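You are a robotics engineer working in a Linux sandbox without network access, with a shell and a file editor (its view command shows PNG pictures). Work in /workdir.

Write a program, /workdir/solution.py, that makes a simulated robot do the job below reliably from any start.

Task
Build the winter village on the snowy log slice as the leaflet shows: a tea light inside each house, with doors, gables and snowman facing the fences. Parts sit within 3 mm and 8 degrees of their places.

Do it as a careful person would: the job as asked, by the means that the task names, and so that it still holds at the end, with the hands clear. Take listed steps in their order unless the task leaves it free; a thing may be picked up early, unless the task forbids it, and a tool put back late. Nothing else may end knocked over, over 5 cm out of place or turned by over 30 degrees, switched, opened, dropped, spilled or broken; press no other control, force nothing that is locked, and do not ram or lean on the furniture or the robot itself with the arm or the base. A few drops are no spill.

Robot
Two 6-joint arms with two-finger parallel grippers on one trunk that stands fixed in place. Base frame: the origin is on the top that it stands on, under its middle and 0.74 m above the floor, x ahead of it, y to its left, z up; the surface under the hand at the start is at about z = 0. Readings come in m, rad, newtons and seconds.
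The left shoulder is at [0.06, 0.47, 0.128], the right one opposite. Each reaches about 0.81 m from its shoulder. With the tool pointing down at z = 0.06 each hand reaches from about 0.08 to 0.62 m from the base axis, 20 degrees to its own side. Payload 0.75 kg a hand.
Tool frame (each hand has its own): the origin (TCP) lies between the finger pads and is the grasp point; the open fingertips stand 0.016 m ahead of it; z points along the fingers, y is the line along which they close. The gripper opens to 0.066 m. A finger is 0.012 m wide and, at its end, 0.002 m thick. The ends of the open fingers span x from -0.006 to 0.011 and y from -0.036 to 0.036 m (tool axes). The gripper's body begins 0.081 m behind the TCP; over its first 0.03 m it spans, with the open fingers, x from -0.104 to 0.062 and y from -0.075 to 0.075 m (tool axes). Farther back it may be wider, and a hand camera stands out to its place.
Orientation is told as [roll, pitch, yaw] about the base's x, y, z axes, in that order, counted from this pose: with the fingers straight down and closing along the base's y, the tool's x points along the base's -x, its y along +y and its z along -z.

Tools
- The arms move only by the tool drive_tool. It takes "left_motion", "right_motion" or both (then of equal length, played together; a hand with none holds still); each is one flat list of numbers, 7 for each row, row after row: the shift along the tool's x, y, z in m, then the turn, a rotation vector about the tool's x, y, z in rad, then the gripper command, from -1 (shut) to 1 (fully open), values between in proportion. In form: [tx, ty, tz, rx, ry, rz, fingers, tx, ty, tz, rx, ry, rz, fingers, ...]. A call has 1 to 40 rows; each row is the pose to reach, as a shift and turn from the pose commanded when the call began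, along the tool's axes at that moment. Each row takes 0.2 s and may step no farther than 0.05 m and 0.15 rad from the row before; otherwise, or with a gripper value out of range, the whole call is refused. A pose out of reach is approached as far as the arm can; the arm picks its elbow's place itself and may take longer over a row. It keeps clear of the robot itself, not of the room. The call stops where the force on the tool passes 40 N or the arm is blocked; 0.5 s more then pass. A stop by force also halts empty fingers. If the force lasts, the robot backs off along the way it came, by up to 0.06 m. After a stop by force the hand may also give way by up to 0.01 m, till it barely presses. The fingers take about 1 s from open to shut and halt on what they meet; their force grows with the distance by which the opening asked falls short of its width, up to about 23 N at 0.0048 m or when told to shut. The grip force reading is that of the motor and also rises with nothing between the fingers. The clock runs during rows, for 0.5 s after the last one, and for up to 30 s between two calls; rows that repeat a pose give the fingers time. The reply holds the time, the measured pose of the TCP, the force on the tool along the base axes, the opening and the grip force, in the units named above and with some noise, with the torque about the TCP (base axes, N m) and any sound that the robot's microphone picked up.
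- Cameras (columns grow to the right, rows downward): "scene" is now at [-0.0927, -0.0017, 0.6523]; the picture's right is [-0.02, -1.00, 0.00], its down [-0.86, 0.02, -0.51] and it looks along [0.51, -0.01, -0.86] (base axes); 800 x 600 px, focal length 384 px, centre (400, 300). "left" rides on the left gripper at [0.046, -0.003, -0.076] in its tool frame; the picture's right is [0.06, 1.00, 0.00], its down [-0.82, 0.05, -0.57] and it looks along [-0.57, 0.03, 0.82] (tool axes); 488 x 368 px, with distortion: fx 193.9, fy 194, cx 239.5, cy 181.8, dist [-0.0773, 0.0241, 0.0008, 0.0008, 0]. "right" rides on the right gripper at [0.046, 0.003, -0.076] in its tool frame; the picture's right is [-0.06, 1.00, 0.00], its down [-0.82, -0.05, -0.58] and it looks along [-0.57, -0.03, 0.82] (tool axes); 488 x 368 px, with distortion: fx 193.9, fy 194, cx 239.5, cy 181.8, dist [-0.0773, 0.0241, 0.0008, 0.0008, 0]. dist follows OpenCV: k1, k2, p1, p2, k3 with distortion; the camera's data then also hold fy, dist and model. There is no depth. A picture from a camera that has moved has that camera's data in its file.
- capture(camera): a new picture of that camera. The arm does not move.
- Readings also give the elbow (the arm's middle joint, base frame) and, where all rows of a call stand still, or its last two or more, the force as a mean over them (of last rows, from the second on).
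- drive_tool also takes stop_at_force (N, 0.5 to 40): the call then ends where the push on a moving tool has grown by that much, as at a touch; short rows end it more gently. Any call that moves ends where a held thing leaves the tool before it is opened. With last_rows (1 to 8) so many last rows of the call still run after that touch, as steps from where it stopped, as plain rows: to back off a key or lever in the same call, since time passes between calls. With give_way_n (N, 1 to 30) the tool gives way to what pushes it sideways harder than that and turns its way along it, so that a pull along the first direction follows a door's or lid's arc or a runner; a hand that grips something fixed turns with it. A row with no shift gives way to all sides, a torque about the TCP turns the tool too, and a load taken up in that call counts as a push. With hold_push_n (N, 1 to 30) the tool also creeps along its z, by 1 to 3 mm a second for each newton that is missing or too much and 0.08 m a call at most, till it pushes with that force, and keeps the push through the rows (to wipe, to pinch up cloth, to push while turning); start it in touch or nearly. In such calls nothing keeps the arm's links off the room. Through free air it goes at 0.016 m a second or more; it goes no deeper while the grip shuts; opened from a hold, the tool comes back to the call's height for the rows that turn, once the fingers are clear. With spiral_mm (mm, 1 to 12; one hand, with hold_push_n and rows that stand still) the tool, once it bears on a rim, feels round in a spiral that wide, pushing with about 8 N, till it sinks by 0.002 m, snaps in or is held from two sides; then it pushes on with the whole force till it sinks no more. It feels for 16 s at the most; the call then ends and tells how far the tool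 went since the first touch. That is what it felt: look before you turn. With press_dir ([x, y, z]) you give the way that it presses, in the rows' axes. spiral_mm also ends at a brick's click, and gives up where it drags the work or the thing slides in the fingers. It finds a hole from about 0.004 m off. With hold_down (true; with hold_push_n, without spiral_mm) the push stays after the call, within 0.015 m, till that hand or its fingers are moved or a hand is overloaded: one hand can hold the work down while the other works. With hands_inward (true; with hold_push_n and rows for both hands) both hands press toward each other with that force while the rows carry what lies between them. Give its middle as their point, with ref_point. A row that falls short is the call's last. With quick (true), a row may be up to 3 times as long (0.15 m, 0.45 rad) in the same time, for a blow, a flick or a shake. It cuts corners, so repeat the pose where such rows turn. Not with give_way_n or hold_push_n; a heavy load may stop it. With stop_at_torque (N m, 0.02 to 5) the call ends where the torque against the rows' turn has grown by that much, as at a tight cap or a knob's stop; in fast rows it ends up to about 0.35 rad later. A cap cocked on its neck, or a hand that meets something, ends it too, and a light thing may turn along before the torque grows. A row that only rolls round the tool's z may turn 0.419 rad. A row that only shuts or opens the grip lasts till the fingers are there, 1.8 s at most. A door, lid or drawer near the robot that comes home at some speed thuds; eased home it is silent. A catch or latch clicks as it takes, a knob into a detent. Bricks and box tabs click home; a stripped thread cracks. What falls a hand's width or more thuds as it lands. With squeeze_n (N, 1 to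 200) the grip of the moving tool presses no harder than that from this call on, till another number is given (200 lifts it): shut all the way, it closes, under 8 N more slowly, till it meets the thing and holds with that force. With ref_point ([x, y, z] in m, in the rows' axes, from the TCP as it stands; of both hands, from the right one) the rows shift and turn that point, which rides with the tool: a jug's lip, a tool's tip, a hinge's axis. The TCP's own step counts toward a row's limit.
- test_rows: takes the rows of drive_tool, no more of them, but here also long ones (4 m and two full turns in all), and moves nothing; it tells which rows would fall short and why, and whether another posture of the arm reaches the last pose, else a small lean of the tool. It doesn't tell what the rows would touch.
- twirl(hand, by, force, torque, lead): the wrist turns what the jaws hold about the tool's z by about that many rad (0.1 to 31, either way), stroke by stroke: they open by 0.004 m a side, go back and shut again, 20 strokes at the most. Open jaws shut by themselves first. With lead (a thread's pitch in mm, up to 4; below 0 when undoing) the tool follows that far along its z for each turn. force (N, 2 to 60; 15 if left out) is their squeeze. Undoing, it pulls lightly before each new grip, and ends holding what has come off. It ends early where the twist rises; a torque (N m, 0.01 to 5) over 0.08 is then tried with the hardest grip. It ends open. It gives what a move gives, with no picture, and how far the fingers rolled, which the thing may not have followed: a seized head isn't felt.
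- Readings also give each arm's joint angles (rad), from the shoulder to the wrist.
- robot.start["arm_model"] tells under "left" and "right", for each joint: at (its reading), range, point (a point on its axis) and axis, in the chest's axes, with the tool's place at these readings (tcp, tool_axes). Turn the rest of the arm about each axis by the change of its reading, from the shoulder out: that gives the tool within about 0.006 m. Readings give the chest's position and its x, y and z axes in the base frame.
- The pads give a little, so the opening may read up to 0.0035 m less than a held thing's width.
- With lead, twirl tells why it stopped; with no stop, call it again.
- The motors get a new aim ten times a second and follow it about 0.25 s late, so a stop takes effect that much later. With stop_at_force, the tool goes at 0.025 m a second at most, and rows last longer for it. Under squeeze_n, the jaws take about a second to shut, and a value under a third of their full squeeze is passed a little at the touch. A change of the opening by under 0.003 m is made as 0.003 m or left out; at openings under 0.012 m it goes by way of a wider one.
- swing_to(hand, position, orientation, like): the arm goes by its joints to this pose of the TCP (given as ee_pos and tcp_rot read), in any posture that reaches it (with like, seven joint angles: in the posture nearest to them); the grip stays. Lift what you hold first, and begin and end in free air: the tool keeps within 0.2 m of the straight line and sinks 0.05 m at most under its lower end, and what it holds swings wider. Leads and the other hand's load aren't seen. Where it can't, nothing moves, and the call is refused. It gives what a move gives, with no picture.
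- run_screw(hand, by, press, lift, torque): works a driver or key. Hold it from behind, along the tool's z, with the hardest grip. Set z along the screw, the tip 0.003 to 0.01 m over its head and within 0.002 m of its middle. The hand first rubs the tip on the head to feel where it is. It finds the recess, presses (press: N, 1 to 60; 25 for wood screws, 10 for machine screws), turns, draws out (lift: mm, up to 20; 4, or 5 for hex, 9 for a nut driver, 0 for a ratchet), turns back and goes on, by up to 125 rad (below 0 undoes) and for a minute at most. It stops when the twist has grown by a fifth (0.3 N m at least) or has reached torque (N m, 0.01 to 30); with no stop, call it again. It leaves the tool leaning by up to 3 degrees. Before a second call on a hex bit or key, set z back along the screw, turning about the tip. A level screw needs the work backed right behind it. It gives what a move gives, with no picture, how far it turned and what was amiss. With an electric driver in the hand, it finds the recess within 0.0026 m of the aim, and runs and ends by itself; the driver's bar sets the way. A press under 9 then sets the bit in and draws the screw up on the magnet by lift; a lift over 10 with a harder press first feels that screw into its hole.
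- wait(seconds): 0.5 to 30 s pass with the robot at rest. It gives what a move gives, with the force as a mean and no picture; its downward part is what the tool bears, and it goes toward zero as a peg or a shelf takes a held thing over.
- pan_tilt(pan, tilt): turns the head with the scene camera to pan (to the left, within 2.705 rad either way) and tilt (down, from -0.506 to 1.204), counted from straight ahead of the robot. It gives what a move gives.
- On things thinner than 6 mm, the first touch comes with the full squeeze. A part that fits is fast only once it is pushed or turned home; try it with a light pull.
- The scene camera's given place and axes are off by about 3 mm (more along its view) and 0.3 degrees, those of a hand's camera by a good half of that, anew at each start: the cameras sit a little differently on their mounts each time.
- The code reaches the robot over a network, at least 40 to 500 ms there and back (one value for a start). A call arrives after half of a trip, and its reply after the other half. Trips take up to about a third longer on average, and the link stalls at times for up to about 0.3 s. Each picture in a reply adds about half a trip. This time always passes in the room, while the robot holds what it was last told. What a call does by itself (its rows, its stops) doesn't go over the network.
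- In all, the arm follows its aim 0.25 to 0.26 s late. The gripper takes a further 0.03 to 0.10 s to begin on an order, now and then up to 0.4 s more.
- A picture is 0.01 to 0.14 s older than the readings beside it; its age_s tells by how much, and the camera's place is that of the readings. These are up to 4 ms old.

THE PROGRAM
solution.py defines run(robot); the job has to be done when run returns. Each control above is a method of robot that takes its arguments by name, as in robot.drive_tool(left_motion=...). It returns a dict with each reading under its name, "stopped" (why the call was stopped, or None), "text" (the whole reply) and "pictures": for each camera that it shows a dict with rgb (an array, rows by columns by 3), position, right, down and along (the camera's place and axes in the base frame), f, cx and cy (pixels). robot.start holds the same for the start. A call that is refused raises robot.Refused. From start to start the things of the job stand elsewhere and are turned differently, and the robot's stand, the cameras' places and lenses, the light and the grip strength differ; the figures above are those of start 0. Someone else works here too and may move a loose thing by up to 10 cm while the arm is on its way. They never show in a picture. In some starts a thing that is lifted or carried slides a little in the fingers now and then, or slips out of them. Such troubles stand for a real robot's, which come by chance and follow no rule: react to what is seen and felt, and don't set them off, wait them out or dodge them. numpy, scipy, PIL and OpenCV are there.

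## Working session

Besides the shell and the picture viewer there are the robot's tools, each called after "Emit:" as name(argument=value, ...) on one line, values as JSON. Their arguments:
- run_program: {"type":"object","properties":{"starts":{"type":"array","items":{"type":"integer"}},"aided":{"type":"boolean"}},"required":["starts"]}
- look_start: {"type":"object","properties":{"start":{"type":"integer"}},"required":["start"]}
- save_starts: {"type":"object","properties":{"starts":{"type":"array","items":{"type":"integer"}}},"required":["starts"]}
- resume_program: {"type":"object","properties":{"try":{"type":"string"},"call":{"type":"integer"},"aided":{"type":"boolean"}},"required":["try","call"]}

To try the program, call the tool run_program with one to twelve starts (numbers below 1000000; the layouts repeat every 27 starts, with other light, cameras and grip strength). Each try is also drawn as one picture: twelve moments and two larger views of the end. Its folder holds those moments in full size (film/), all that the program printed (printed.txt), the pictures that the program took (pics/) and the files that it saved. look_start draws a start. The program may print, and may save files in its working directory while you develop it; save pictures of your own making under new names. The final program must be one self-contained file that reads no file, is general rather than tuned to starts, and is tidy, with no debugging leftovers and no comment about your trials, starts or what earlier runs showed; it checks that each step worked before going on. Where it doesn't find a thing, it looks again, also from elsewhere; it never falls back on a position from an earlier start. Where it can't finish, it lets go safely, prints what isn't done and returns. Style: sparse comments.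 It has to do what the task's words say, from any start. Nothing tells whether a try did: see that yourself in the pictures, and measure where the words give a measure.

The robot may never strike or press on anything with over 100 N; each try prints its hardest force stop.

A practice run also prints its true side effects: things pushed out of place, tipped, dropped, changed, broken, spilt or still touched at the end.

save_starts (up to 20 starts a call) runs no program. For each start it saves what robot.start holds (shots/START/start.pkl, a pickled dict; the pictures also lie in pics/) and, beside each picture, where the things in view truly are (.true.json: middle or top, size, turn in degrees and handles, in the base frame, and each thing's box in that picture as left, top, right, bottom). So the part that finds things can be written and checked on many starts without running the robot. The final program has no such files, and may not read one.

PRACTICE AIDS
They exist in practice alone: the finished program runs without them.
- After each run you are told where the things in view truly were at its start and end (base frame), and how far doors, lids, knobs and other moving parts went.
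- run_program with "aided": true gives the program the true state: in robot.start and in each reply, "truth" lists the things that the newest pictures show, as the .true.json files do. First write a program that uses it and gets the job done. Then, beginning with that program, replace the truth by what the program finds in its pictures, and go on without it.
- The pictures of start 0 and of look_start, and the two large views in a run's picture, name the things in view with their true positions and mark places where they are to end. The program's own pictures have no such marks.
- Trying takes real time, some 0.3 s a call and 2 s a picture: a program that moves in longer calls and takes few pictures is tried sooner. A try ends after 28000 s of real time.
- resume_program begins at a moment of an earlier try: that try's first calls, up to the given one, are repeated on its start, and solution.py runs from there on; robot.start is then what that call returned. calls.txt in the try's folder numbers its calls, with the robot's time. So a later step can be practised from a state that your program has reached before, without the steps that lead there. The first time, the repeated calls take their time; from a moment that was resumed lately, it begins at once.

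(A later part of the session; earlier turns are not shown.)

```bash
cd /workdir && cat src/h_job.py; cat build.py; cat dev/rec.py; cat dev/x3.py
```

```text
# ---------------------------------------------------------------- the job

# Target (x, y on the hand's own side), distance, heading and pitch of the looks around.
TOUR = np.array([(330, 0, 270, -30, 10), (330, 20, 250, -110, 20), (320, 30, 240, 55, 0), (380, 340, 280, 90, 18),
                 (380, 320, 300, 0, 25), (370, 300, 290, -85, 28), (330, 320, 280, -175, 15), (170, 230, 260, -130, 10)])
HOVER, PECKS, PATIENCE, MOST_MOVES = 4, 7, 10, 250


class Job:
    def __init__(self, robot):
        self.robot, self.scene = robot, Scene()
        self.arms = [Arm(robot, 'left'), Arm(robot, 'right')]
        self.busy, self.head = None, None
        self.troubles, self.detours = Counter(), Counter()

    # Getting about

    def travel(self, arm, q, relief=None):
        relief = relief or self.scene.relief()
        if self.busy not in (None, arm):
            self.park(self.busy, relief)
        self.busy = arm
        arm.follow(route(arm, q, relief))

    def park(self, arm, relief=None):
        self.travel(arm, arm.joints(shift([300, 430 * arm.side, 220]) @ pose(POINTING_DOWN)), relief)
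        self.busy = None

    # Looking

    def hand_view(self, arm):
        picture = self.robot.capture(camera=arm.name)['pictures'][arm.name]
        view = View(picture, arm.camera(), [apply(arm.tool(), both(FINGER.quads, arm.width))])
        view.classify(BOARD_POINTS, arm.tint)
        if arm.held:
            arm.held.T = arm.tool() @ arm.held.in_hand
        return view

    def head_view(self):
        picture = self.robot.capture(camera='scene')['pictures']['scene']
        view = View(picture, camera_pose(picture) if self.head is None else self.head)
        view.classify(BOARD_POINTS)
        if self.head is None:
            align_camera(view, self.scene.slice() + FURNITURE, spread(8, 8, 8, 1, 1, 1))
            self.head = view.T
        return view

    def tour(self, arm, relief, vary):
        """Pictures from all around one side. The first tour also calibrates the arm."""
        views = []
        for x, y, distance, heading, pitch in TOUR + vary * RANDOM.standard_normal(TOUR.shape) * [50, 50, 15, 25, 6]:
            q = arm.joints(arm.looking([x, y * arm.side, 30], distance + np.arange(0, 121, 20), heading * DEG * arm.side, pitch * DEG))
            q = q[relief.passable(arm, q)]
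            if len(q):
                self.travel(arm, q[0], relief)
                views.append(self.hand_view(arm))
                if arm.held:
                    views[-1].block(apply(arm.held.T, arm.held.mesh.solid))
                if arm.tint is None:
                    doubt = 4 / len(views) + .3
                    seen = align_camera(views[-1], self.scene.slice() + FURNITURE, spread(*[3 * doubt] * 3, *[doubt] * 3))
                    arm.calibrate(views[-1].T, seen)
        if arm.tint is None:
            arm.tint = unit(np.median([view.tint for view in views], 0))
        return views

    def survey(self, vary):
        for arm in sorted(self.arms, key=lambda arm: arm is not self.busy):
            self.park(arm)
        views = [self.head_view()]
        self.scene.find_village(views)
        high = Relief(np.maximum(self.scene.relief().heights, 115))
        for arm in self.arms:
            views += self.tour(arm, high, vary)
            self.park(arm, high)
        for arm in self.arms:
            if arm.held:
                arm.held.T = arm.tool() @ arm.held.in_hand
        self.scene.update(views)

    def look_at(self, part, arm):
        """Corrects a part's pose by a new picture, which has to show it about where it was."""
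        view, lean = self.hand_view(arm), .05 if part.upright else 2
        T, share, due = self.scene.refit(part, [view], spread(2, 2, .5 if part.upright else 1.5, lean, lean, 3))
        note('look', part.kind, offset(part.T, T, part.mesh.centre) / spread(1, 1, 1, 1, 1, 1), share, due, view, [(part.mesh, T)], self.scene.bodies(part))
        if share < .3 and due > 8:
            self.scene.forget(part)
            raise Setback(f'the {part.kind} is no longer where it was')
        part.T = T
        return view

    def inspect(self, part, spot, side):
        """A close picture of a spot on a part, from a new place as far to the given side as can be."""
        scene, options = self.scene, []
        relief, spot, side = scene.relief(), point(part.T, spot), part.T[:3, :3] @ side
        distance, heading, pitch = np.mgrid[130:260:40, 0:360:20, -10:46:18].reshape(3, -1)
        for arm in self.arms:
            q = arm.joints(arm.looking(spot, distance, heading * DEG, pitch * DEG))
            q = q[relief.passable(arm, q)]
            if len(q):
                eyes = arm.camera(q)[:, :3, 3]
                hidden = cast(np.concatenate([apply(shift(-spot) @ T, m.solid) for m, T in scene.bodies(part)]), eyes - spot)[0] < 1
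                score = unit(eyes - spot) @ side - norm(eyes - spot) / 500 - hidden + .2 * (arm is self.busy)
                score -= .4 * sum(norm(eyes - view.T[:3, 3]) < 60 for view in part.views)
                options.append((score.max(), arm, q[score.argmax()]))
        if not options:
            raise Setback(f'no place to look at the {part.kind} from')
        _, arm, q = max(options, key=lambda option: option[0])
        self.travel(arm, q, relief)
        view = self.look_at(part, arm)
        for body in scene.bodies(part)[:-2]:
            view.explain(*body)
        return view

    def orient(self, part):
        """Finds which way a house's door or the snowman's nose points, looking from more sides till it is plain."""
        if part.family == 'house':
            flip = shift(part.mesh.centre) @ turn(X, np.pi) @ shift(-part.mesh.centre)
            turns = turn(Z, np.arange(4) * np.pi / 2)
            turns, spot, side, margin = np.r_[turns, flip @ turns], [-24, 0, 18], -X, 150
        else:
            turns, spot, side, margin = turn(Z, np.arange(60) * 6 * DEG), [-12, 0, 42], unit(1.5 * Z - X), 25
            part.views = [self.inspect(part, spot, side)]
        for looks in range(5):
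            scores = np.array([likeness(part.mesh, part.T @ T, part.views) for T in turns])
            best = turns[scores.argmax()]
            rivals = np.trace(inv(best) @ turns, axis1=1, axis2=2) < 3.7
            part.T, scores = part.T @ best, scores - scores.max()
            note('orient', part.kind, scores[rivals].max(), part.T)
            if scores[rivals].max() < -margin or looks == 4:
                break
            other = inv(best) @ turns[rivals][scores[rivals].argmax()] if looks % 2 else np.eye(4)
            part.views.append(self.inspect(part, point(other, spot), other[:3, :3] @ side))
        part.oriented = True

    def check_hold(self, arm):
        """Measures how the part sits in the fingers; it may have slid since it was taken."""
        view, part, tool = self.hand_view(arm), arm.held, arm.tool()
        others, pads = self.scene.bodies(part), tool @ shift(PAD)

        def fit(start, sigma, widths):
            T = refine([(part.mesh, start)], [view], sigma, pads, others, widths)[0] @ start
            return np.divide(*agreement([(part.mesh, T)], [view], others)), T

        taken = tool @ part.as_taken
        share, T = fit(taken, spread(.7, .5, .5, .7, .7, 1), CLOSE[1:])
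        fits = [fit(taken, spread(3, 1, 4, 3, 10, 3), (6, *CLOSE))]
        if max(share, fits[0][0]) < .4:
            slides = RANDOM.standard_normal((3000, 6)) * spread(5, 1, 6, 4, 30, 6) * RANDOM.uniform(.5, 2, (3000, 1))
            starts = pads @ from_twist(slides) @ inv(pads) @ taken
            fits += [fit(start, spread(3, 1, 3, 3, 8, 3), CLOSE) for start in starts[np.argsort(-evidence(part.mesh, starts, [view]))[:10]]]
        slid_share, slid = max(fits, key=lambda f: f[0])
        note('hold', part.kind, twist(inv(pads) @ T @ inv(taken) @ pads) / spread(1, 1, 1, 1, 1, 1), share, twist(inv(pads) @ slid @ inv(taken) @ pads) / spread(1, 1, 1, 1, 1, 1), slid_share, arm.width, view, [(part.mesh, T if slid_share < share + .1 else slid)], others)
        if arm.width < 1 or max(share, slid_share) < .25 and part.oriented:
            part.oriented = False
            raise Setback(f'the {part.kind} is not in the fingers as it was')
        if slid_share > max(share + .1, .25):
            T, part.as_taken = slid, rigid(inv(tool) @ slid)
        part.T = T
        if part.family == 'snowman':
            part.T = self.scene.refit(part, [view], spread(.1, .1, .1, .1, .1, .1), ())[0]
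        part.in_hand = rigid(inv(tool) @ part.T)
        return view

    def sight(self, view, index):
        """Fits the village, and the part that this step builds on, to a picture."""
        scene, under = self.scene, STEPS[index][2]
        share = scene.fit_village([view], spread(1.5, 1.5, .7, .2, .2, .5))
        note('village', twist(scene.village) / spread(1, 1, 1, 1, 1, 1), share)
        if share < .35:
            raise Setback('the log slice is no longer where it was')
        if under is not None:
            scene.built[under].T = scene.refit(scene.built[under], [view], spread(.4, .4, .2, .2, .2, .6), CLOSE[1:])[0]

    # Handling

    def pick(self, plan):
        arm, part = plan.arm, plan.part
        arm.opening = max(plan.opening, 14)
        self.travel(arm, arm.joints(backed(part.T @ plan.grasp, APPROACH)))
        self.look_at(part, arm)
        arm.glide(backed(part.T @ plan.grasp, 20))
        arm.settle(backed(part.T @ plan.grasp, 20), PAD, spread(1.5, 1.5, 5, 2, 2, 2), 2)
        self.look_at(part, arm)
        goal = part.T @ plan.grasp
        arm.glide(backed(goal, 2), 8)
        if norm(arm.settle(shift(.5 * Z) @ goal, PAD, spread(1, 1, 1.2, 1.5, 1.5, 1.5), 4)[:3]) > 4:
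            raise Setback(f'the fingers do not get around the {part.kind}')
        arm.grip(0, squeeze_n=part.squeeze)
        missed = twist(inv(arm.tool() @ shift(PAD)) @ goal @ shift(PAD))
        note('grip', part.kind, missed / spread(1, 1, 1, 1, 1, 1), arm.width, plan.width)
        if not -6 < arm.width - plan.width < 3 or arm.width < 1:
            raise Setback(f'the fingers did not close on the {part.kind}')
        arm.held = part
        part.in_hand = part.as_taken = shift(PAD) @ from_twist(missed * [1, 0, 1, 0, 1, 0]) @ shift(-PAD) @ inv(plan.grasp)
        arm.glide(shift(25 * Z) @ arm.tool(), 8)
        self.check_hold(arm)

    def let_go(self, arm, opening):
        part = arm.held
        part.T = arm.tool() @ part.in_hand
        arm.grip(max(opening, 14))
        arm.held = part.in_hand = None
        arm.glide(backed(arm.tool(), 15), 5)
        arm.glide(backed(arm.tool(), 30))

    def set_down(self, plan):
        arm, part = plan.arm, plan.part
        self.travel(arm, arm.joints(shift(25 * Z) @ plan.target @ inv(part.in_hand)))
        self.check_hold(arm)
        foot, goal = part.in_hand[:3, 3], shift(6 * Z) @ plan.target @ inv(part.in_hand)
        arm.glide(goal, 8)
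        arm.settle(goal, foot, spread(3, 3, 2, 1, 1, 3), 2)
        arm.lower(foot, plan.target[2, 3], 10, 2.5)
        self.let_go(arm, plan.release)
        part.T = fitted(part.mesh, part.T, [self.hand_view(arm)], self.scene.bodies(part), self.scene.ground)[0]
        part.views, part.oriented = [self.look_at(part, arm)], part.symmetry > 1

    def insert(self, plan, index):
        scene, arm, part = self.scene, plan.arm, plan.part
        spin, depth = inv(scene.seat(index)[0]) @ plan.target, scene.seat(index)[1]

        def aim(height):
            return scene.seat(index)[0] @ spin @ shift((depth + height) * Z) @ inv(part.in_hand)

        def descend(height, tolerance):
            arm.glide(aim(height + 1.5), 8)
            arm.settle(aim(height), part.in_hand[:3, 3], tolerance, 3)

        self.travel(arm, arm.joints(aim(40 if part.family == 'house' else 25)))
        self.sight(self.check_hold(arm), index)
        if part.family == 'house':
            descend(17, spread(1.2, 1.2, 3, 1, 1, 1))
        force, shakes = (2.5, (.8, 1.1)) if part.squeeze < 10 else (3.2, (1, 1.7))
        for peck in range(PECKS):
            descend(HOVER, spread(1.5, 1.5, 1.5, .8, .8, .8 if part.symmetry < 24 else 3))
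            self.sight(self.check_hold(arm), index)
            foot, aside = part.in_hand[:3, 3], shift(RANDOM.normal(0, .25 * min(peck, 3), 3) * [1, 1, 0])
            left = arm.settle(aside @ aim(-1), foot, spread(.65, .65, .65, 1.5, 1.5, .6 if part.symmetry < 24 else 3), 5, hovering=True)
            arm.lower(foot, point(aim(0), foot)[2], depth, force, shakes)
            self.sight(self.check_hold(arm), index)
            off = inv(scene.seat(index)[0]) @ part.T
            note('PECK', part.kind, peck, left / spread(1, 1, 1, 1, 1, 1), point(aim(0), foot)[:2], depth, twist(off @ inv(spin)) / spread(1, 1, 1, 1, 1, 1))
            if depth - off[2, 3] > min(depth - 1.3, 4) and tilt_of(off) < 6 * DEG:
                break
        else:
            raise Setback(f'the {part.kind} does not go in')
        self.let_go(arm, plan.release)
        view = self.hand_view(arm)
        self.sight(view, index)
        if not scene.seated(index, part, [view]):
            raise Setback(f'the {part.kind} does not sit in its place')
        scene.built[index] = part
        arm.awkward.clear()

    # Deciding

    def plan(self, part, index):
        """The way to the part's seat or, where that is awkward, to a place from which it can be taken better."""
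        relief, seats = self.scene.relief(part), self.scene.seats(index, part)
        plan = Plan(self.arms, part, seats, np.zeros(len(seats)), relief)
        plan.final = True
        if plan.cost > 9 or not part.oriented:
            places, later = resting_poses(part, relief, self.scene.clutter)
            detour = Plan(self.arms, part, places, later + 5 * self.detours[index], relief, plan.cost if part.oriented and plan.arm else 70)
            plan = detour if detour.arm or not part.oriented else plan
        return plan

    def advance(self, index):
        """Takes the part for a step, or goes on with the one in hand."""
        kind = STEPS[index][0]
        parts = [arm.held for arm in self.arms if arm.held] or [p for p in self.scene.loose() if p.kind == kind]
        if not parts:
            raise Setback(f'the {kind} is not to be seen')
        for part in parts:
            if not part.oriented and (part.family == 'house' or part.T[2, 2] > .7) and part.in_hand is None:
                self.orient(part)
            near = part.in_hand is None and norm(part.T[:3, 3] - self.scene.seat(index)[0][:3, 3]) < 4
            if near and part.oriented and self.scene.seated(index, part, part.views):
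                self.scene.built[index] = part
                return
        plan = min((self.plan(part, index) for part in parts), key=lambda plan: plan.cost if plan.arm else np.inf)
        if not plan.arm:
            raise Setback(f'no way to bring the {kind} to its place')
        note('PLAN', index, kind, plan.cost, plan.final, plan.arm.name, plan.opening, plan.release, plan.part.T @ plan.grasp @ pose(POINTING_DOWN), plan.target @ plan.grasp @ pose(POINTING_DOWN))
        if not plan.arm.held:
            self.pick(plan)
        elif plan.final:
            self.insert(plan, index)
        else:
            self.detours[index] += 1
            self.set_down(plan)

    def withdraw(self, arm):
        """Gets the hand clear after a setback."""
        arm.awkward.append(arm.q)
        with suppress(Setback):
            if not arm.held and arm.opening < 14:
                arm.grip(max(arm.width + 12, 14))
            arm.follow([raised(arm, arm.q, 50)], 10, rest=4)
        if arm.held and arm.width < 1:
            self.scene.forget(arm.held)
            arm.held = None

    def give_up(self):
        for arm in self.arms:
            with suppress(Setback):
                if arm.held:
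                    arm.held.oriented, relief = False, self.scene.relief()
                    plan = Plan(self.arms, arm.held, *resting_poses(arm.held, relief, self.scene.clutter), relief, 200)
                    if plan.arm:
                        self.set_down(plan)
                self.park(arm)

    def unbuilt(self):
        return [i for i in ORDER if i not in self.scene.built]

    def work(self):
        stale = True
        for _ in range(MOST_MOVES):
            index = (self.unbuilt() + [len(STEPS)])[0]
            try:
                if stale or not self.unbuilt():
                    self.survey(self.troubles[index] > 1)
                    stale = False
                    if not self.unbuilt():
                        return
                else:
                    self.advance(index)
            except Setback as setback:
                print('Setback:', setback)
                stale = True
                self.troubles[index] += 1
                if self.busy:
                    self.withdraw(self.busy)
                if self.troubles[index] > PATIENCE:
                    break
        self.give_up()


ORDER = range(len(STEPS))


def run(robot):
    job = Job(robot)
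    job.work()
    for index in job.unbuilt():
        print(f'Not done: the {STEPS[index][0]} ({STEPS[index][1]}).')
import sys, glob, re
src=''.join(open(f).read() for f in sorted(glob.glob('/workdir/src/[a-z]_*.py'))).rstrip()+'\n'
open('/workdir/dev/lib.py','w').write(src+'\ndef note(*a): print(*a)\n')
mode=sys.argv[1] if len(sys.argv)>1 else ''
if mode=='final':
    src=re.sub(r'(?m)^ *note\(.*\n','',src);open('/workdir/solution.py','w').write(src)
elif mode:
    open('/workdir/solution.py','w').write(src+open('/workdir/dev/rec.py').read()+(open(f'/workdir/dev/{mode}.py').read() if mode!='dev' else ''))
print(src.count('\n'),'lines')

import sys as _sys, pickle as _pickle, time as _time, traceback as _tb, shutil as _sh
_LOG=[]
def _draw(v,bodies,others=(),c=None,r=None,n=240,gain=1.25,dots=True):
    """zoomed overlay about body 0"""
    m,T=bodies[0];P=apply(inv(v.T),point(T,m.centre)[None] if c is None else np.array([c],float))[0]
    uv=v.pixels(P);r=(r or m.radius*1.15)*v.f/max(P[2],20);k=n/2/r
    s=-1 if v.f<300 else 1
    A=np.array([[s*k,0,n/2-s*k*uv[0]],[0,s*k,n/2-s*k*uv[1]]])
    im=np.clip(cv2.warpAffine(v.rgb*(.6+.4*v.free[...,None]),A,(n,n),flags=cv2.INTER_CUBIC)*gain,0,255).astype(np.uint8)
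    if dots:
        C=Contour(v,list(bodies),list(others),2)
        if len(C.P):
            w=C.errors(np.eye(4),.8)[3]
            for u,a in zip(C.uv@A[:,:2].T+A[:,2],w): cv2.circle(im,tuple((u*8).astype(int)),7,(0,255,0) if a>.5 else (255,0,255),-1,cv2.LINE_AA,3)
    return im
def note(*a):
    a=list(a)
    for i,x in enumerate(a):
        if isinstance(x,View):
            import os;os.makedirs('ov',exist_ok=True);im=_draw(x,a[i+1],a[i+2],n=260,r=a[i+1][0][0].radius*1.35);cv2.putText(im,f'{len(_LOG)} {a[0]}',(3,14),0,.5,(255,255,0),1)
            cv2.imwrite(f'ov/{len(_LOG):04d}_{a[0]}.jpg',im[...,::-1]);a=a[:i];break
    def f(x):
        if isinstance(x,np.ndarray) and x.shape==(4,4): return f"<{x[0,3]:.1f} {x[1,3]:.1f} {x[2,3]:.1f} yaw {yaw_of(x)/DEG:.1f} tilt {tilt_of(x)/DEG:.1f}>"
        if isinstance(x,np.ndarray): return '['+' '.join(f'{v:.1f}' for v in x.ravel())+']'
        return f'{x:.2f}' if isinstance(x,(float,np.floating)) else x
    print(f'[{len(_LOG)}]',*map(f,a))
class _Rec:
    def __init__(s,r):
        s._r=r;s.Refused=r.Refused;s.start=r.start;s.f=open('rec.pkl','wb');s.put('start',{},r.start,0)
    def put(s,n,k,r,dt):
        _pickle.dump((n,k,r,dt),s.f);s.f.flush();_LOG.append(dt)
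    def __getattr__(s,n):
        def call(**k):
            t=_time.time()
            try: r=getattr(s._r,n)(**k)
            except s._r.Refused as e: s.put(n,k,str(e),0);raise
            s.put(n,k,r,_time.time()-t);return r
        return call
_main=globals().get('run');_LIMIT=4800
def _watch(t0):
    import os,faulthandler
    n,cpu=-1,0
    while True:
        __import__('threading').Event().wait(5)
        if len(_LOG)!=n: n,cpu=len(_LOG),_time.process_time()
        if _time.process_time()-cpu>240 or _time.time()-t0>_LIMIT:
            print('Error WATCHDOG');faulthandler.dump_traceback(_sys.stdout);os._exit(1)
def run(robot):
    out=_sys.stdout;_sys.stdout=open('log.txt','w',buffering=1);np.set_printoptions(precision=2,suppress=True,linewidth=200);t=_time.time()
    import threading;threading.Thread(target=_watch,args=(t,),daemon=True).start()
    try: _sh.copy('/workdir/solution.py','prog.py')
    except Exception: pass
    try: _main(_Rec(robot))
    except Exception: _tb.print_exc(file=_sys.stdout)
    print('END calls',len(_LOG),'wall',round(_time.time()-t),'in calls',round(sum(_LOG)));_sys.stdout=out
    print(''.join(open('log.txt').readlines()[-2:]))

PATIENCE=3
_LIMIT=3600
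```

```bash
cd /workdir && cat dev/dv.py dev/ed.py dev/ovs.py dev/lg.sh dev/r.sh dev/p1.py; ls runs | tail -20; df -h . | tail -1; ls dev
```

```text
import pickle,json,glob,time
import lib
from lib import *
from viz import save,grid,lab,camT,start,truth,lastrun
np.set_printoptions(precision=2,suppress=True,linewidth=170)
def mm(T): T=T.copy();T[:3,3]*=1000;return T
def draw(v,bodies,others=(),c=None,r=None,n=240,gain=1.25,dots=True):
    """zoomed overlay about body 0"""
    m,T=bodies[0];P=apply(inv(v.T),point(T,m.centre)[None] if c is None else np.array([c],float))[0]
    uv=v.pixels(P);r=(r or m.radius*1.15)*v.f/max(P[2],20);k=n/2/r
    s=-1 if v.f<300 else 1
    A=np.array([[s*k,0,n/2-s*k*uv[0]],[0,s*k,n/2-s*k*uv[1]]])
    im=np.clip(cv2.warpAffine(v.rgb*(.6+.4*v.free[...,None]),A,(n,n),flags=cv2.INTER_CUBIC)*gain,0,255).astype(np.uint8)
    if dots:
        C=Contour(v,list(bodies),list(others),2)
        if len(C.P):
            w=C.errors(np.eye(4),.8)[3]
            for u,a in zip(C.uv@A[:,:2].T+A[:,2],w): cv2.circle(im,tuple((u*8).astype(int)),7,(0,255,0) if a>.5 else (255,0,255),-1,cv2.LINE_AA,3)
    return im
def show(T): return f"{T[:3,3].round(1)} yaw {yaw_of(T)/DEG:.1f} tilt {tilt_of(T)/DEG:.1f}"
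NAME={'battery tea light':'tea light','red cottage':'red house','blue cottage':'blue house','white chapel':'white house','red gabled roof':'red roof','blue gabled roof':'blue roof','white gabled roof':'white roof','clock tower':'tower','tower spire':'spire','green village fir':'green fir','teal village fir':'teal fir','picket fence':'fence','snowman':'snowman','street lamp':'lamp'}
def tpose(t):
    n=NAME[t['name']];m=MESHES[n]
    return n,shift(np.array(t['centre'])*1e3)@turn(Z,(t['yaw']+90)*DEG)@shift([0,0,-m.centre[2]])
def record(run):
    L=[]
    with open(f'/workdir/runs/{run}/rec.pkl','rb') as f:
        while True:
            try: L.append(pickle.load(f))
            except Exception: return L
class Done(BaseException): pass
class Replay:
    class Refused(Exception): pass
    def __init__(s,run): s.L=record(run);s.start=s.L[0][2];s.i=1
    def __getattr__(s,n):
        def call(**k):
            if s.i>=len(s.L): raise Done('end')
            m,kk,r,dt=s.L[s.i]
            if m!=n: raise Done(f'diverged at {s.i}: {n} vs {m}')
            s.i+=1
            if isinstance(r,str): raise s.Refused(r)
            return r
        return call
class Loose(Replay):
    def capture(s,camera):
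        while s.i<len(s.L) and s.L[s.i][0]!='capture': s.i+=1
        if s.i>=len(s.L): raise Done('end')
        s.i+=1;return s.L[s.i-1][2]
    def drive_tool(s,**k):
        i=s.i
        while i<len(s.L) and s.L[i][0]!='capture': i+=1
        while s.L[i-1][0]=='capture': i-=1
        return s.L[i-1][2]
def ed(name,*pairs):
    import glob
    p=glob.glob(f'/workdir/src/{name}_*.py')[0];s=open(p).read()
    for a,b in zip(pairs[::2],pairs[1::2]):
        assert s.count(a)==1,(name,s.count(a),a)
        s=s.replace(a,b)
    open(p,'w').write(s)
def between(name,a,b,new):
    import glob
    p=glob.glob(f'/workdir/src/{name}_*.py')[0];s=open(p).read()
    assert s.count(a)==1,(a,s.count(a));i=s.index(a);j=s.index(b,i+1) if b else len(s)
    open(p,'w').write(s[:i]+new+s[j:])
import sys,glob,cv2,numpy as np
# usage: ovs.py RUN start:n,n,n start:n ...
I=[]
for a in sys.argv[2:]:
    s,ns=a.split(':')
    for n in ns.split(','):
        for f in sorted(glob.glob(f'/workdir/runs/{sys.argv[1]}_start{s}/ov/{int(n):04d}_*.jpg')): I.append(cv2.resize(cv2.imread(f),None,fx=1.25,fy=1.25,interpolation=cv2.INTER_CUBIC))
n=min(5,len(I));I+=[I[0]*0]*(-len(I)%n)
cv2.imwrite('/workdir/pics/ov.jpg',np.vstack([np.hstack(I[i:i+n]) for i in range(0,len(I),n)]))
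#!/bin/bash
# usage: lg.sh run pattern
grep -E "${2:-PECK|SEATED|Setback|Error|END}" /workdir/runs/$1/log.txt | cut -c1-${3:-170}
r () 
{ 
    awk -v a=$2 -v b=$3 '{n=substr($1,2)+0} /^\[/{on=(n>=a&&n<=b)} on' runs/$1/log.txt | grep -vE "${4:-keep|^$}" | cut -c1-150
}
from sv import *
import sys
for s in map(int,sys.argv[1:]):
    j=Job(Loose(f'009_start{s}'));sc=j.scene;sc.parts=[Part(k,T) for k,T in pickle.load(open(f'/tmp/found{s}.pkl','rb'))];o=[];t=time.time()
    for p in sc.parts: p.oriented=p.family!='snowman' or p.T[2,2]>.7
    for i,st in enumerate(STEPS):
      for rep in range(4):
        p=min((j.plan(part,i) for part in sc.loose() if part.kind==st[0]),key=lambda p:p.cost if p.arm else 1e9);f=lambda T:180-tilt_of(T)/DEG
        if p.cost>6 or rep: o.append(f"{st[0]}:{p.cost:.1f}"+(f" {p.arm.name[0]} {f(p.part.T@p.grasp):.0f}/{f(p.target@p.grasp):.0f} +{p.opening-p.width:.0f}/{p.release-p.width:.0f}" +('' if p.final else ' DOWN '+show(p.target)) if p.arm else ' NONE'))
        if p.final or not p.arm: break
        p.part.T=p.target;j.detours[i]+=1;p.part.oriented=True
      p.part.T=sc.seat(i)[0];sc.built[i]=p.part
    print(s,round(time.time()-t),' | '.join(o))
011_start1
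011_start2
012_start1
012_start2
012_start3
013_start1
013_start2
013_start3
014_start1
014_start2
014_start3
015_start1
015_start2
015_start3
016_start3
017_start0
017_start1
017_start2
017_start3
017_start7
/dev/vda        252G  2.7G   79G   4% /
__pycache__
c1.py
c2.py
c3.py
calfit0.py
d1.py
d2.py
d3.py
d4.py
d5.py
dry.py
dry2.py
dv.py
e1.py
e2.py
e3.py
ed.py
f2.py
f3.py
f4.py
f5.py
f6.py
f7.py
f8.py
fr.py
g1.py
g2.py
g3.py
gt.py
kin0.py
lg.sh
lib.py
meas0.py
names.py
old.py
ov.py
ovs.py
p1.py
p2.py
p3.py
r.sh
rec.py
slicefit0.py
sv.py
t1.py
t10.py
t11.py
t2.py
t3.py
t4.py
t5.py
t6.py
t7.py
t8.py
t9.py
viz.py
x1.py
x2.py
x3.py
x4.py
x5.py
```

```bash
cd /workdir && for s in 0 3 7; do echo == $s; dev/lg.sh 017_start$s "PLAN|Setback|Error|END" 150; done
```

```text
== 0
[38] PLAN 0 tea light 2.49 True left 57.00 49.00 <175.7 67.2 42.0 yaw -68.3 tilt 0.0> <350.4 86.0 62.0 yaw -45.0 tilt 0.0>
[50] PLAN 0 tea light 1.38 True left 34.60 48.60 <176.6 67.7 65.5 yaw -68.4 tilt 0.5> <350.9 85.5 63.4 yaw -45.0 tilt 0.6>
[63] PLAN 1 tea light 3.00 True left 57.00 49.00 <126.9 177.1 30.3 yaw 1.0 tilt 7.5> <389.7 10.9 62.6 yaw -44.8 tilt 7.5>
[74] PLAN 1 tea light 1.57 True left 34.60 48.60 <128.1 179.9 51.3 yaw 2.6 tilt 7.6> <388.9 11.1 62.8 yaw -60.0 tilt 6.8>
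[88] PLAN 2 tea light 4.46 True left 57.00 49.00 <116.0 336.1 28.1 yaw -62.0 tilt 22.5> <344.8 -87.3 60.4 yaw 105.0 tilt 22.4>
[97] PLAN 2 tea light 2.42 True left 34.60 48.60 <116.1 336.0 52.2 yaw -62.1 tilt 23.6> <345.2 -87.6 60.4 yaw 105.3 tilt 22.8>
[130] PLAN 3 red house 4.02 True left 66.00 62.00 <508.9 360.0 50.6 yaw -1.0 tilt 20.0> <348.5 88.1 81.0 yaw -179.9 tilt 15.0>
Setback: stopped in row 2 (left hand): the force on the tool passed its limit at 62 N (the readings are from after the stop); the commanded pose is no
[171] PLAN 3 red house 4.32 True left 66.00 62.00 <508.5 364.2 51.4 yaw -16.5 tilt 10.5> <349.7 87.8 81.0 yaw -180.0 tilt 22.5>
[182] PLAN 3 red house 1.97 True left 48.30 62.30 <507.3 364.6 74.2 yaw -17.6 tilt 10.3> <349.3 87.8 80.9 yaw -179.8 tilt 22.6>
[202] PLAN 4 white house 3.25 True left 66.00 62.00 <303.3 387.7 56.2 yaw -22.3 tilt 7.3> <388.8 16.7 80.5 yaw 89.9 tilt 7.6>
[212] PLAN 4 white house 1.89 True left 48.10 62.10 <300.5 388.0 78.6 yaw -22.3 tilt 7.9> <388.8 16.7 79.9 yaw 90.0 tilt 7.7>
[233] PLAN 5 blue house 4.99 True left 66.00 62.00 <404.5 384.0 54.0 yaw -27.9 tilt 29.8> <347.1 -86.2 77.8 yaw 90.0 tilt 30.0>
[242] PLAN 5 blue house 2.25 True left 48.10 62.10 <402.7 385.0 77.2 yaw -28.0 tilt 31.0> <347.2 -86.7 77.4 yaw 90.1 tilt 30.0>
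[283] PLAN 6 red roof 4.82 True right 66.00 65.00 <468.0 -421.5 34.6 yaw -108.6 tilt 1.7> <348.2 84.9 101.9 yaw 90.5 tilt 30.5>
[296] PLAN 6 red roof 2.06 True right 51.30 65.30 <467.0 -421.2 56.6 yaw -106.8 tilt 2.4> <348.1 84.9 101.7 yaw 89.9 tilt 31.6>
[311] PLAN 7 white roof 4.19 True right 66.00 65.00 <371.5 -247.1 39.4 yaw 89.7 tilt 15.3> <387.8 11.4 102.2 yaw 90.4 tilt 14.9>
[321] PLAN 7 white roof 2.86 True right 51.30 65.30 <368.4 -249.0 61.0 yaw 89.9 tilt 14.9> <387.9 11.6 103.6 yaw 89.5 tilt 13.1>
[345] PLAN 8 blue roof 3.36 True right 66.00 65.00 <309.3 -422.7 32.9 yaw -3.7 tilt 22.3> <346.1 -91.5 102.7 yaw 90.0 tilt 0.3>
[353] PLAN 8 blue roof 1.40 True right 51.20 65.20 <307.1 -422.8 57.6 yaw -4.3 tilt 22.6> <346.2 -93.1 102.8 yaw 89.8 tilt 2.3>
[369] PLAN 9 tower 4.65 True left 48.00 40.00 <380.0 192.2 84.1 yaw -40.5 tilt 22.5> <396.8 -35.5 107.5 yaw 90.0 tilt 22.4>
[380] PLAN 9 tower 2.49 True left 26.30 40.30 <378.7 194.5 103.0 yaw -40.3 tilt 24.5> <396.8 -37.4 105.3 yaw 90.3 tilt 23.3>
[393] PLAN 10 spire 3.95 True right 51.00 43.00 <282.7 -192.9 32.0 yaw 6.5 tilt 14.9> <397.3 -41.7 135.6 yaw 90.1 tilt 14.7>
[406] PLAN 10 spire 1.62 True right 29.50 43.50 <281.3 -193.8 58.3 yaw 6.3 tilt 14.1> <397.1 -41.2 135.4 yaw 91.4 tilt 13.7>
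[422] PLAN 11 green fir 5.92 True left 56.00 48.00 <306.8 202.0 50.6 yaw 30.1 tilt 37.4> <408.0 69.8 71.2 yaw -135.2 tilt 37.4>
[433] PLAN 11 green fir 4.23 True left 36.30 45.30 <306.4 207.9 73.3 yaw 30.4 tilt 38.1> <407.0 69.3 72.5 yaw -136.8 tilt 37.9>
[455] PLAN 12 green fir 3.15 True left 56.00 48.00 <319.5 275.3 51.5 yaw 47.0 tilt 15.0> <293.8 112.9 72.9 yaw -0.2 tilt 15.2>
[464] PLAN 12 green fir 1.58 True left 35.60 49.60 <320.8 277.5 72.7 yaw 45.5 tilt 14.0> <293.5 112.8 72.2 yaw -0.2 tilt 14.1>
[485] PLAN 13 teal fir 32.94 False right 50.00 42.00 <572.3 -294.8 22.8 yaw 168.0 tilt 12.2> <402.8 -484.9 24.6 yaw -60.0 tilt 6.5>
[496] PLAN 13 teal fir 21.62 False right 28.70 42.70 <570.6 -293.3 42.0 yaw 167.9 tilt 10.4> <403.2 -485.1 24.9 yaw -58.1 tilt 6.7>
[508] PLAN 13 teal fir 12.94 True right 50.00 42.00 <387.8 -480.6 24.6 yaw -63.5 tilt 55.1> <276.7 -108.3 62.2 yaw -179.7 tilt 60.1>
[518] PLAN 13 teal fir 2.87 True right 28.70 42.70 <389.2 -482.2 42.8 yaw -65.9 tilt 52.6> <277.6 -105.6 62.4 yaw 165.3 tilt 59.0>
Setback: stopped in row 8 (right hand): the held thing left the tool; the commanded pose is now the measured one
[583] PLAN 13 teal fir 1.68 True right 16.00 30.00 <297.1 -429.8 218.0 yaw 0.1 tilt 1.1> <277.5 -88.9 103.5 yaw 118.3 tilt 24.2>
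Setback: the teal fir does not sit in its place
[637] PLAN 13 teal fir 32.90 False right 40.00 42.00 <282.2 -269.5 34.1 yaw 77.0 tilt 17.9> <401.1 -477.4 23.6 yaw -17.2 tilt 16.1>
[646] PLAN 13 teal fir 26.66 False right 28.20 42.20 <281.1 -270.0 56.4 yaw 77.2 tilt 17.0> <401.1 -477.5 23.6 yaw -18.1 tilt 16.7>
[656] PLAN 13 teal fir 13.13 True right 50.00 42.00 <403.0 -478.8 21.0 yaw 159.2 tilt 45.2> <274.8 -108.2 61.8 yaw 179.8 tilt 60.0>
Setback: no free way for the hand
[692] PLAN 13 teal fir 12.86 True right 50.00 42.00 <401.9 -479.5 21.3 yaw 158.0 tilt 45.3> <274.8 -108.3 61.8 yaw 179.8 tilt 60.0>
Setback: no free way for the hand
END calls 696 wall 1362 in calls 1312
== 3
[38] PLAN 0 tea light 2.56 True left 57.00 49.00 <127.5 170.1 30.0 yaw -69.0 tilt 0.0> <350.6 85.9 62.0 yaw -45.0 tilt 0.0>
[50] PLAN 0 tea light 1.38 True left 34.80 48.80 <128.0 171.1 54.0 yaw -68.7 tilt 0.7> <350.2 85.7 61.8 yaw -45.0 tilt 1.0>
[67] PLAN 1 tea light 3.12 True left 57.00 49.00 <140.7 274.9 30.3 yaw -2.8 tilt 7.5> <389.5 11.0 62.9 yaw -60.1 tilt 7.5>
[76] PLAN 1 tea light 1.68 True left 34.80 48.80 <141.9 277.1 54.6 yaw -3.5 tilt 6.9> <388.7 11.4 61.7 yaw -60.1 tilt 6.7>
[92] PLAN 2 tea light 6.10 True left 47.00 49.00 <199.8 416.7 30.1 yaw 110.0 tilt 30.0> <345.0 -91.8 62.9 yaw -45.2 tilt 30.0>
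[103] PLAN 2 tea light 2.02 True left 34.80 48.80 <198.5 417.8 56.3 yaw 110.0 tilt 30.1> <344.8 -92.2 63.6 yaw -45.5 tilt 30.1>
[118] PLAN 3 red house 2.61 True left 66.00 62.00 <462.1 353.2 56.5 yaw -23.9 tilt 0.0> <348.9 85.7 80.9 yaw -90.1 tilt 0.1>
[129] PLAN 3 red house 1.40 True left 48.30 62.30 <461.0 352.6 86.4 yaw -24.1 tilt 0.2> <348.4 84.1 82.6 yaw -90.2 tilt 0.3>
[150] PLAN 4 white house 3.46 True left 66.00 62.00 <425.1 272.9 56.0 yaw 9.9 tilt 7.5> <388.9 16.9 81.1 yaw 90.0 tilt 7.6>
[160] PLAN 4 white house 2.14 True left 48.30 62.30 <423.8 273.9 81.8 yaw 9.5 tilt 7.6> <389.3 17.3 81.7 yaw 89.8 tilt 7.5>
[174] PLAN 5 blue house 6.83 True left 66.00 62.00 <286.6 341.9 56.7 yaw 105.1 tilt 30.0> <346.7 -91.4 81.0 yaw -90.2 tilt 29.9>
[183] PLAN 5 blue house 2.17 True left 48.30 62.30 <286.4 342.1 81.9 yaw 105.4 tilt 30.6> <346.2 -91.9 81.0 yaw -90.0 tilt 29.7>
[204] PLAN 6 red roof 5.14 True right 66.00 65.00 <451.7 -356.5 37.7 yaw 88.8 tilt 30.0> <349.1 85.8 101.4 yaw 90.1 tilt 30.1>
[215] PLAN 6 red roof 2.01 True right 51.20 65.20 <449.2 -356.9 57.7 yaw 88.6 tilt 29.5> <349.0 83.9 98.9 yaw 90.2 tilt 31.1>
[237] PLAN 7 white roof 3.77 True right 66.00 65.00 <421.9 -260.5 36.5 yaw 79.5 tilt 15.0> <387.0 6.2 100.7 yaw -90.5 tilt 15.1>
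[248] PLAN 7 white roof 1.94 True right 51.20 65.20 <419.7 -259.0 57.9 yaw 79.8 tilt 15.8> <387.0 6.1 100.1 yaw -90.6 tilt 15.8>
[281] PLAN 8 blue roof 2.89 True right 66.00 65.00 <348.5 -328.8 37.6 yaw 88.1 tilt 0.0> <346.3 -92.7 100.7 yaw 90.0 tilt 0.4>
[289] PLAN 8 blue roof 1.39 True right 51.20 65.20 <346.8 -328.6 61.8 yaw 87.5 tilt 0.8> <346.2 -92.1 101.0 yaw 90.1 tilt 1.6>
[302] PLAN 9 tower 4.80 True left 48.00 40.00 <447.1 184.3 86.3 yaw -102.2 tilt 29.6> <396.6 -38.4 108.7 yaw -89.8 tilt 30.0>
[312] PLAN 9 tower 2.20 True left 26.40 40.40 <447.7 187.2 110.4 yaw -101.6 tilt 28.9> <396.2 -37.9 107.0 yaw -90.3 tilt 26.9>
[328] PLAN 10 spire 3.19 True right 51.00 43.00 <449.3 -190.8 31.3 yaw 93.3 tilt 7.5> <397.1 -38.5 134.0 yaw 89.5 tilt 7.0>
[340] PLAN 10 spire 1.86 True right 29.60 43.60 <445.7 -193.3 52.6 yaw 94.0 tilt 6.9> <397.5 -39.1 133.6 yaw 88.7 tilt 6.5>
[359] PLAN 11 green fir 5.67 True left 56.00 43.00 <351.0 202.8 50.2 yaw -132.1 tilt 37.5> <408.2 70.0 71.9 yaw -135.0 tilt 37.1>
[371] PLAN 11 green fir 4.14 True left 36.40 42.40 <350.9 202.7 75.8 yaw -136.0 tilt 37.6> <407.4 70.3 72.7 yaw -135.3 tilt 37.1>
[392] PLAN 12 green fir 3.17 True left 56.00 48.00 <277.4 270.0 50.9 yaw 40.2 tilt 15.0> <294.9 113.4 72.9 yaw -15.5 tilt 15.0>
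[401] PLAN 12 green fir 1.61 True left 35.60 49.60 <277.6 272.5 73.9 yaw 39.8 tilt 15.2> <293.9 113.2 71.7 yaw -0.8 tilt 15.8>
Setback: the green fir does not sit in its place
[461] PLAN 13 teal fir 3.22 True right 50.00 42.00 <320.0 -270.7 50.0 yaw 122.0 tilt 15.0> <287.2 -108.4 70.1 yaw 0.0 tilt 15.0>
[470] PLAN 13 teal fir 1.63 True right 28.80 42.80 <318.4 -270.3 71.9 yaw 121.1 tilt 14.5> <287.2 -108.4 70.1 yaw -0.1 tilt 14.5>
[489] PLAN 14 lamp 2.50 True right 37.00 29.00 <322.3 -203.8 84.8 yaw 53.6 tilt 0.2> <314.3 -27.3 107.0 yaw 60.0 tilt 0.2>
[501] PLAN 14 lamp 1.44 True right 16.90 30.90 <321.8 -204.3 108.1 yaw 53.8 tilt 0.2> <312.8 -24.6 103.9 yaw 90.3 tilt 3.5>
Setback: the lamp does not sit in its place
[560] PLAN 14 lamp 2.53 True right 37.00 29.00 <314.5 -28.8 105.1 yaw 44.0 tilt 4.9> <315.6 -29.0 105.8 yaw 30.0 tilt 0.0>
[569] PLAN 14 lamp 1.42 True right 16.90 30.90 <311.3 -31.8 126.9 yaw 43.7 tilt 3.2> <314.6 -29.6 104.7 yaw 29.9 tilt 1.2>
Setback: the lamp does not sit in its place
[621] PLAN 14 lamp 2.69 True right 37.00 29.00 <310.1 -28.4 105.3 yaw 134.9 tilt 5.7> <310.7 -27.9 105.8 yaw 135.0 tilt 0.0>
[631] PLAN 14 lamp 1.51 True right 16.70 30.70 <309.2 -32.3 126.4 yaw 134.8 tilt 1.0> <315.8 -30.5 104.2 yaw -15.1 tilt 1.9>
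Setback: the lamp does not sit in its place
Setback: no free way for the hand
END calls 654 wall 1417 in calls 1368
== 7
[38] PLAN 0 tea light 2.51 True left 57.00 49.00 <182.6 0.6 42.0 yaw -20.5 tilt 0.0> <349.9 85.5 62.0 yaw -60.0 tilt 0.0>
[46] PLAN 0 tea light 1.38 True left 34.80 48.80 <183.0 1.2 65.7 yaw -20.7 tilt 0.7> <350.1 85.3 61.9 yaw -60.0 tilt 1.1>
[65] PLAN 1 tea light 3.03 True left 57.00 49.00 <242.0 379.8 42.3 yaw -62.4 tilt 7.5> <389.6 10.5 62.5 yaw -59.9 tilt 7.5>
[76] PLAN 1 tea light 1.65 True left 34.80 48.80 <242.8 379.9 67.0 yaw -62.7 tilt 7.9> <390.0 9.9 62.2 yaw -60.0 tilt 6.6>
[90] PLAN 2 tea light 4.60 True left 57.00 49.00 <139.2 311.6 35.8 yaw 151.9 tilt 19.1> <345.8 -92.5 62.7 yaw -60.0 tilt 22.5>
[99] PLAN 2 tea light 2.09 True left 34.80 48.80 <139.8 311.6 59.8 yaw 152.4 tilt 17.7> <346.1 -92.9 62.7 yaw -60.1 tilt 23.5>
[120] PLAN 3 red house 2.62 True left 66.00 62.00 <476.4 374.0 56.5 yaw -35.4 tilt 0.0> <348.9 85.4 80.3 yaw -90.1 tilt 0.2>
[129] PLAN 3 red house 1.40 True left 48.40 62.40 <474.3 374.5 79.9 yaw -35.7 tilt 0.6> <348.9 86.1 79.8 yaw -90.1 tilt 0.5>
Setback: the white house is no longer where it was
[185] PLAN 4 white house 3.34 True left 66.00 62.00 <421.7 297.0 56.1 yaw -66.4 tilt 7.5> <388.5 16.2 80.1 yaw 90.1 tilt 7.5>
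[193] PLAN 4 white house 2.04 True left 48.10 62.10 <419.9 296.4 81.2 yaw -66.7 tilt 7.5> <388.5 15.9 80.5 yaw 90.1 tilt 7.3>
[213] PLAN 5 blue house 5.15 True left 66.00 62.00 <319.7 358.0 57.0 yaw -82.0 tilt 29.9> <346.4 -90.9 80.7 yaw -90.1 tilt 29.9>
[223] PLAN 5 blue house 2.08 True left 48.40 62.40 <319.4 359.4 81.8 yaw -81.9 tilt 30.4> <346.5 -91.0 80.6 yaw -89.9 tilt 30.3>
[243] PLAN 6 red roof 5.19 True right 66.00 65.00 <471.2 -373.6 36.4 yaw -18.7 tilt 30.1> <348.6 80.3 98.3 yaw -89.7 tilt 30.3>
[252] PLAN 6 red roof 2.31 True right 51.20 65.20 <467.5 -373.6 56.4 yaw -18.3 tilt 30.6> <348.2 81.7 96.4 yaw -89.4 tilt 29.4>
[273] PLAN 7 white roof 5.64 True right 59.00 65.00 <390.0 -421.4 32.4 yaw 28.8 tilt 34.5> <388.6 6.2 100.6 yaw -89.7 tilt 14.7>
[282] PLAN 7 white roof 2.07 True right 51.20 65.20 <387.0 -421.8 54.9 yaw 28.0 tilt 35.0> <388.1 6.9 99.9 yaw -89.6 tilt 15.8>
[296] PLAN 8 blue roof 3.09 True right 66.00 65.00 <289.8 -419.8 33.3 yaw -69.6 tilt 21.1> <346.8 -91.1 101.8 yaw 89.9 tilt 0.2>
[305] PLAN 8 blue roof 1.40 True right 51.20 65.20 <288.1 -418.7 57.9 yaw -70.5 tilt 19.9> <347.3 -91.8 101.8 yaw 90.2 tilt 1.5>
[321] PLAN 9 tower 4.84 True left 48.00 40.00 <425.5 197.8 87.1 yaw -88.9 tilt 30.2> <396.2 -40.0 109.8 yaw -90.1 tilt 29.9>
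[332] PLAN 9 tower 2.13 True left 26.40 40.40 <423.8 202.5 110.9 yaw -90.0 tilt 29.7> <396.6 -39.4 110.2 yaw -89.7 tilt 27.8>
[349] PLAN 10 spire 4.63 True right 41.00 43.00 <366.9 -188.9 32.6 yaw 24.2 tilt 7.4> <396.7 -37.4 134.7 yaw 90.0 tilt 7.0>
[364] PLAN 10 spire 2.29 True right 29.50 43.50 <366.0 -188.9 57.1 yaw 23.6 tilt 7.5> <397.2 -37.0 134.0 yaw 90.0 tilt 7.4>
[379] PLAN 11 green fir 6.02 True left 56.00 48.00 <363.9 211.3 50.2 yaw -127.5 tilt 44.9> <408.7 70.4 71.1 yaw -135.2 tilt 44.6>
[389] PLAN 11 green fir 3.26 True left 36.00 50.00 <363.7 213.2 75.9 yaw -125.4 tilt 45.4> <408.9 70.4 71.1 yaw -135.7 tilt 45.0>
[407] PLAN 12 green fir 3.22 True left 56.00 48.00 <270.3 281.7 51.3 yaw -128.9 tilt 15.0> <294.7 114.5 72.6 yaw -0.4 tilt 15.4>
[418] PLAN 12 green fir 1.63 True left 35.70 49.70 <269.8 279.6 73.6 yaw -128.6 tilt 15.2> <296.0 113.8 72.0 yaw -0.2 tilt 15.9>
Setback: the green fir does not sit in its place
[475] PLAN 12 green fir 3.50 True left 56.00 48.00 <292.5 111.9 74.7 yaw 166.8 tilt 11.7> <293.0 111.9 71.2 yaw -30.0 tilt 15.0>
[486] PLAN 12 green fir 1.77 True left 36.30 50.30 <293.5 111.0 100.4 yaw 167.3 tilt 13.4> <292.7 112.2 72.6 yaw -44.9 tilt 15.1>
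Setback: the green fir does not sit in its place
[535] PLAN 12 green fir 3.57 True left 56.00 48.00 <291.9 112.5 74.6 yaw 164.4 tilt 5.7> <291.1 112.3 70.9 yaw 164.9 tilt 7.5>
[545] PLAN 12 green fir 1.70 True left 36.30 50.30 <293.3 112.6 98.7 yaw 165.6 tilt 6.9> <291.6 111.1 70.2 yaw 165.2 tilt 7.7>
[564] PLAN 13 teal fir 3.19 True right 50.00 42.00 <326.2 -304.3 50.4 yaw 104.2 tilt 15.0> <287.7 -108.4 70.7 yaw 0.2 tilt 15.1>
[574] PLAN 13 teal fir 1.62 True right 28.60 42.60 <323.2 -305.7 73.7 yaw 104.0 tilt 14.7> <287.6 -109.2 72.2 yaw -0.1 tilt 15.0>
[592] PLAN 14 lamp 2.51 True right 37.00 29.00 <322.7 -203.6 84.2 yaw 45.8 tilt 0.3> <314.4 -27.4 106.0 yaw 60.2 tilt 0.1>
[601] PLAN 14 lamp 1.45 True right 16.50 30.50 <322.7 -203.5 106.4 yaw 45.4 tilt 0.5> <314.7 -27.4 105.5 yaw 60.3 tilt 1.3>
[622] PLAN 15 snowman 13.26 False right 47.40 39.40 <103.8 -131.9 22.4 yaw 2.1 tilt 55.8> <406.4 -474.7 28.8 yaw 40.0 tilt 45.0>
[631] PLAN 15 snowman 8.30 False right 25.80 39.80 <104.5 -131.9 45.9 yaw 4.3 tilt 53.1> <404.0 -487.9 28.2 yaw -60.0 tilt 46.0>
Setback: no free way for the hand
Setback: no free way for the hand
Setback: no free way for the hand
Setback: no free way for the hand
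END calls 635 wall 1190 in calls 1137
```

```bash
cd /workdir && ls start0/pics shots 2>/dev/null | head -50; cat dev/sv.py; cat dev/dry.py; python - <<'E'
import json,glob
t=json.load(open(sorted(glob.glob('/workdir/shots/1/pics/*scene*.true.json'))[0]))
for x in (t if isinstance(t,list) else t.get('things',t)): print(x)
E
```

```text
shots:
0
1
10
11
12
13
14
15
16
17
18
19
2
20
21
22
23
24
25
26
27
28
29
3
30
4
5
6
7
8
9

start0/pics:
000_left.json
000_left.png
000_right.json
000_right.png
000_scene.json
000_scene.png
from dv import *
import os
def surveyed(run,fresh=False):
    """views + job of a recorded survey (poses cached)"""
    f=f'/tmp/sv_{run}.pkl';n=lib.note;lib.note=lambda *a:None
    if fresh or not os.path.exists(f):
        j=Job(Loose(run));V=j.survey();V=V or j.views
        for v in V: v.colours=v.known=v.depth=v.grey=None
        pickle.dump((V,j.village),open(f,'wb'))
    V,vil=pickle.load(open(f,'rb'));j=Job(Loose(run));j.village=vil;lib.note=n
    for v in V: v.grey=v.rgb.astype(np.float32);v.classify(apply(j.board,BOARD_POINTS))
    return j,V
import sys,os,pickle
os.makedirs('/tmp/dry',exist_ok=True);os.chdir('/tmp/dry');sys.path.insert(0,'/workdir')
import solution
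class R:
    class Refused(Exception): pass
    start=pickle.load(open('/workdir/runs/015_start1/rec.pkl','rb'))[2]
    def __getattr__(s,n): return lambda **k: {**s.start,'pictures':s.start['pictures'] if n=='capture' else {},'text':''}
solution.run(R())
{'name': 'snowy log slice', 'centre': [0.329, 0.002, 0.027], 'size': [0.31, 0.22, 0.03], 'yaw': -90.0, 'tilt': 0, 'foot_top_z': [0.012, 0.042], 'box': [348, 257, 476, 338]}
{'name': 'battery tea light', 'centre': [0.132, 0.323, 0.018], 'size': [0.035, 0.035, 0.036], 'yaw': -25.0, 'tilt': 0, 'foot_top_z': [0.0, 0.036], 'box': [252, 357, 271, 375]}
{'name': 'red cottage', 'centre': [0.396, 0.389, 0.035], 'size': [0.048, 0.048, 0.046], 'yaw': 77.0, 'tilt': 0, 'foot_top_z': [0.012, 0.058], 'box': [247, 249, 279, 278]}
{'name': 'red gabled roof', 'centre': [0.39, -0.364, 0.032], 'size': [0.058, 0.051, 0.04], 'yaw': 159.0, 'tilt': 0, 'foot_top_z': [0.012, 0.052], 'box': [544, 271, 573, 295]}
{'name': 'battery tea light', 'centre': [0.115, 0.244, 0.018], 'size': [0.035, 0.035, 0.036], 'yaw': -9.0, 'tilt': 0, 'foot_top_z': [0.0, 0.036], 'box': [286, 367, 304, 385]}
{'name': 'white chapel', 'centre': [0.392, 0.299, 0.035], 'size': [0.048, 0.048, 0.046], 'yaw': 14.0, 'tilt': 0, 'foot_top_z': [0.012, 0.058], 'box': [285, 252, 309, 280]}
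{'name': 'white gabled roof', 'centre': [0.419, -0.263, 0.032], 'size': [0.058, 0.051, 0.04], 'yaw': -100.0, 'tilt': 0, 'foot_top_z': [0.012, 0.052], 'box': [503, 257, 527, 281]}
{'name': 'battery tea light', 'centre': [0.237, 0.293, 0.03], 'size': [0.035, 0.035, 0.036], 'yaw': 27.0, 'tilt': 0, 'foot_top_z': [0.012, 0.048], 'box': [277, 314, 295, 330]}
{'name': 'blue cottage', 'centre': [0.272, 0.362, 0.035], 'size': [0.048, 0.048, 0.046], 'yaw': 131.0, 'tilt': 0, 'foot_top_z': [0.012, 0.058], 'box': [242, 288, 276, 322]}
{'name': 'blue gabled roof', 'centre': [0.304, -0.392, 0.032], 'size': [0.058, 0.051, 0.04], 'yaw': 174.0, 'tilt': 0, 'foot_top_z': [0.012, 0.052], 'box': [564, 300, 594, 325]}
{'name': 'clock tower', 'centre': [0.423, 0.197, 0.058], 'size': [0.026, 0.026, 0.091], 'yaw': -90.0, 'tilt': 0, 'foot_top_z': [0.012, 0.103], 'box': [329, 239, 346, 268]}
{'name': 'tower spire', 'centre': [0.362, -0.192, 0.041], 'size': [0.029, 0.029, 0.057], 'yaw': -165.0, 'tilt': 0, 'foot_top_z': [0.012, 0.069], 'box': [481, 276, 497, 296]}
{'name': 'green village fir', 'centre': [0.475, 0.385, 0.055], 'size': [0.036, 0.036, 0.085], 'yaw': -138.0, 'tilt': 0, 'foot_top_z': [0.012, 0.097], 'box': [264, 224, 280, 249]}
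{'name': 'green village fir', 'centre': [0.308, 0.207, 0.055], 'size': [0.036, 0.036, 0.085], 'yaw': -90.0, 'tilt': 0, 'foot_top_z': [0.012, 0.097], 'box': [318, 280, 334, 302]}
{'name': 'teal village fir', 'centre': [0.28, -0.285, 0.043], 'size': [0.029, 0.029, 0.062], 'yaw': 17.0, 'tilt': 0, 'foot_top_z': [0.012, 0.074], 'box': [528, 307, 542, 323]}
{'name': 'picket fence', 'centre': [0.209, -0.253, 0.029], 'size': [0.056, 0.004, 0.034], 'yaw': -90.0, 'tilt': 0, 'foot_top_z': [0.012, 0.046], 'box': [510, 339, 540, 348]}
```

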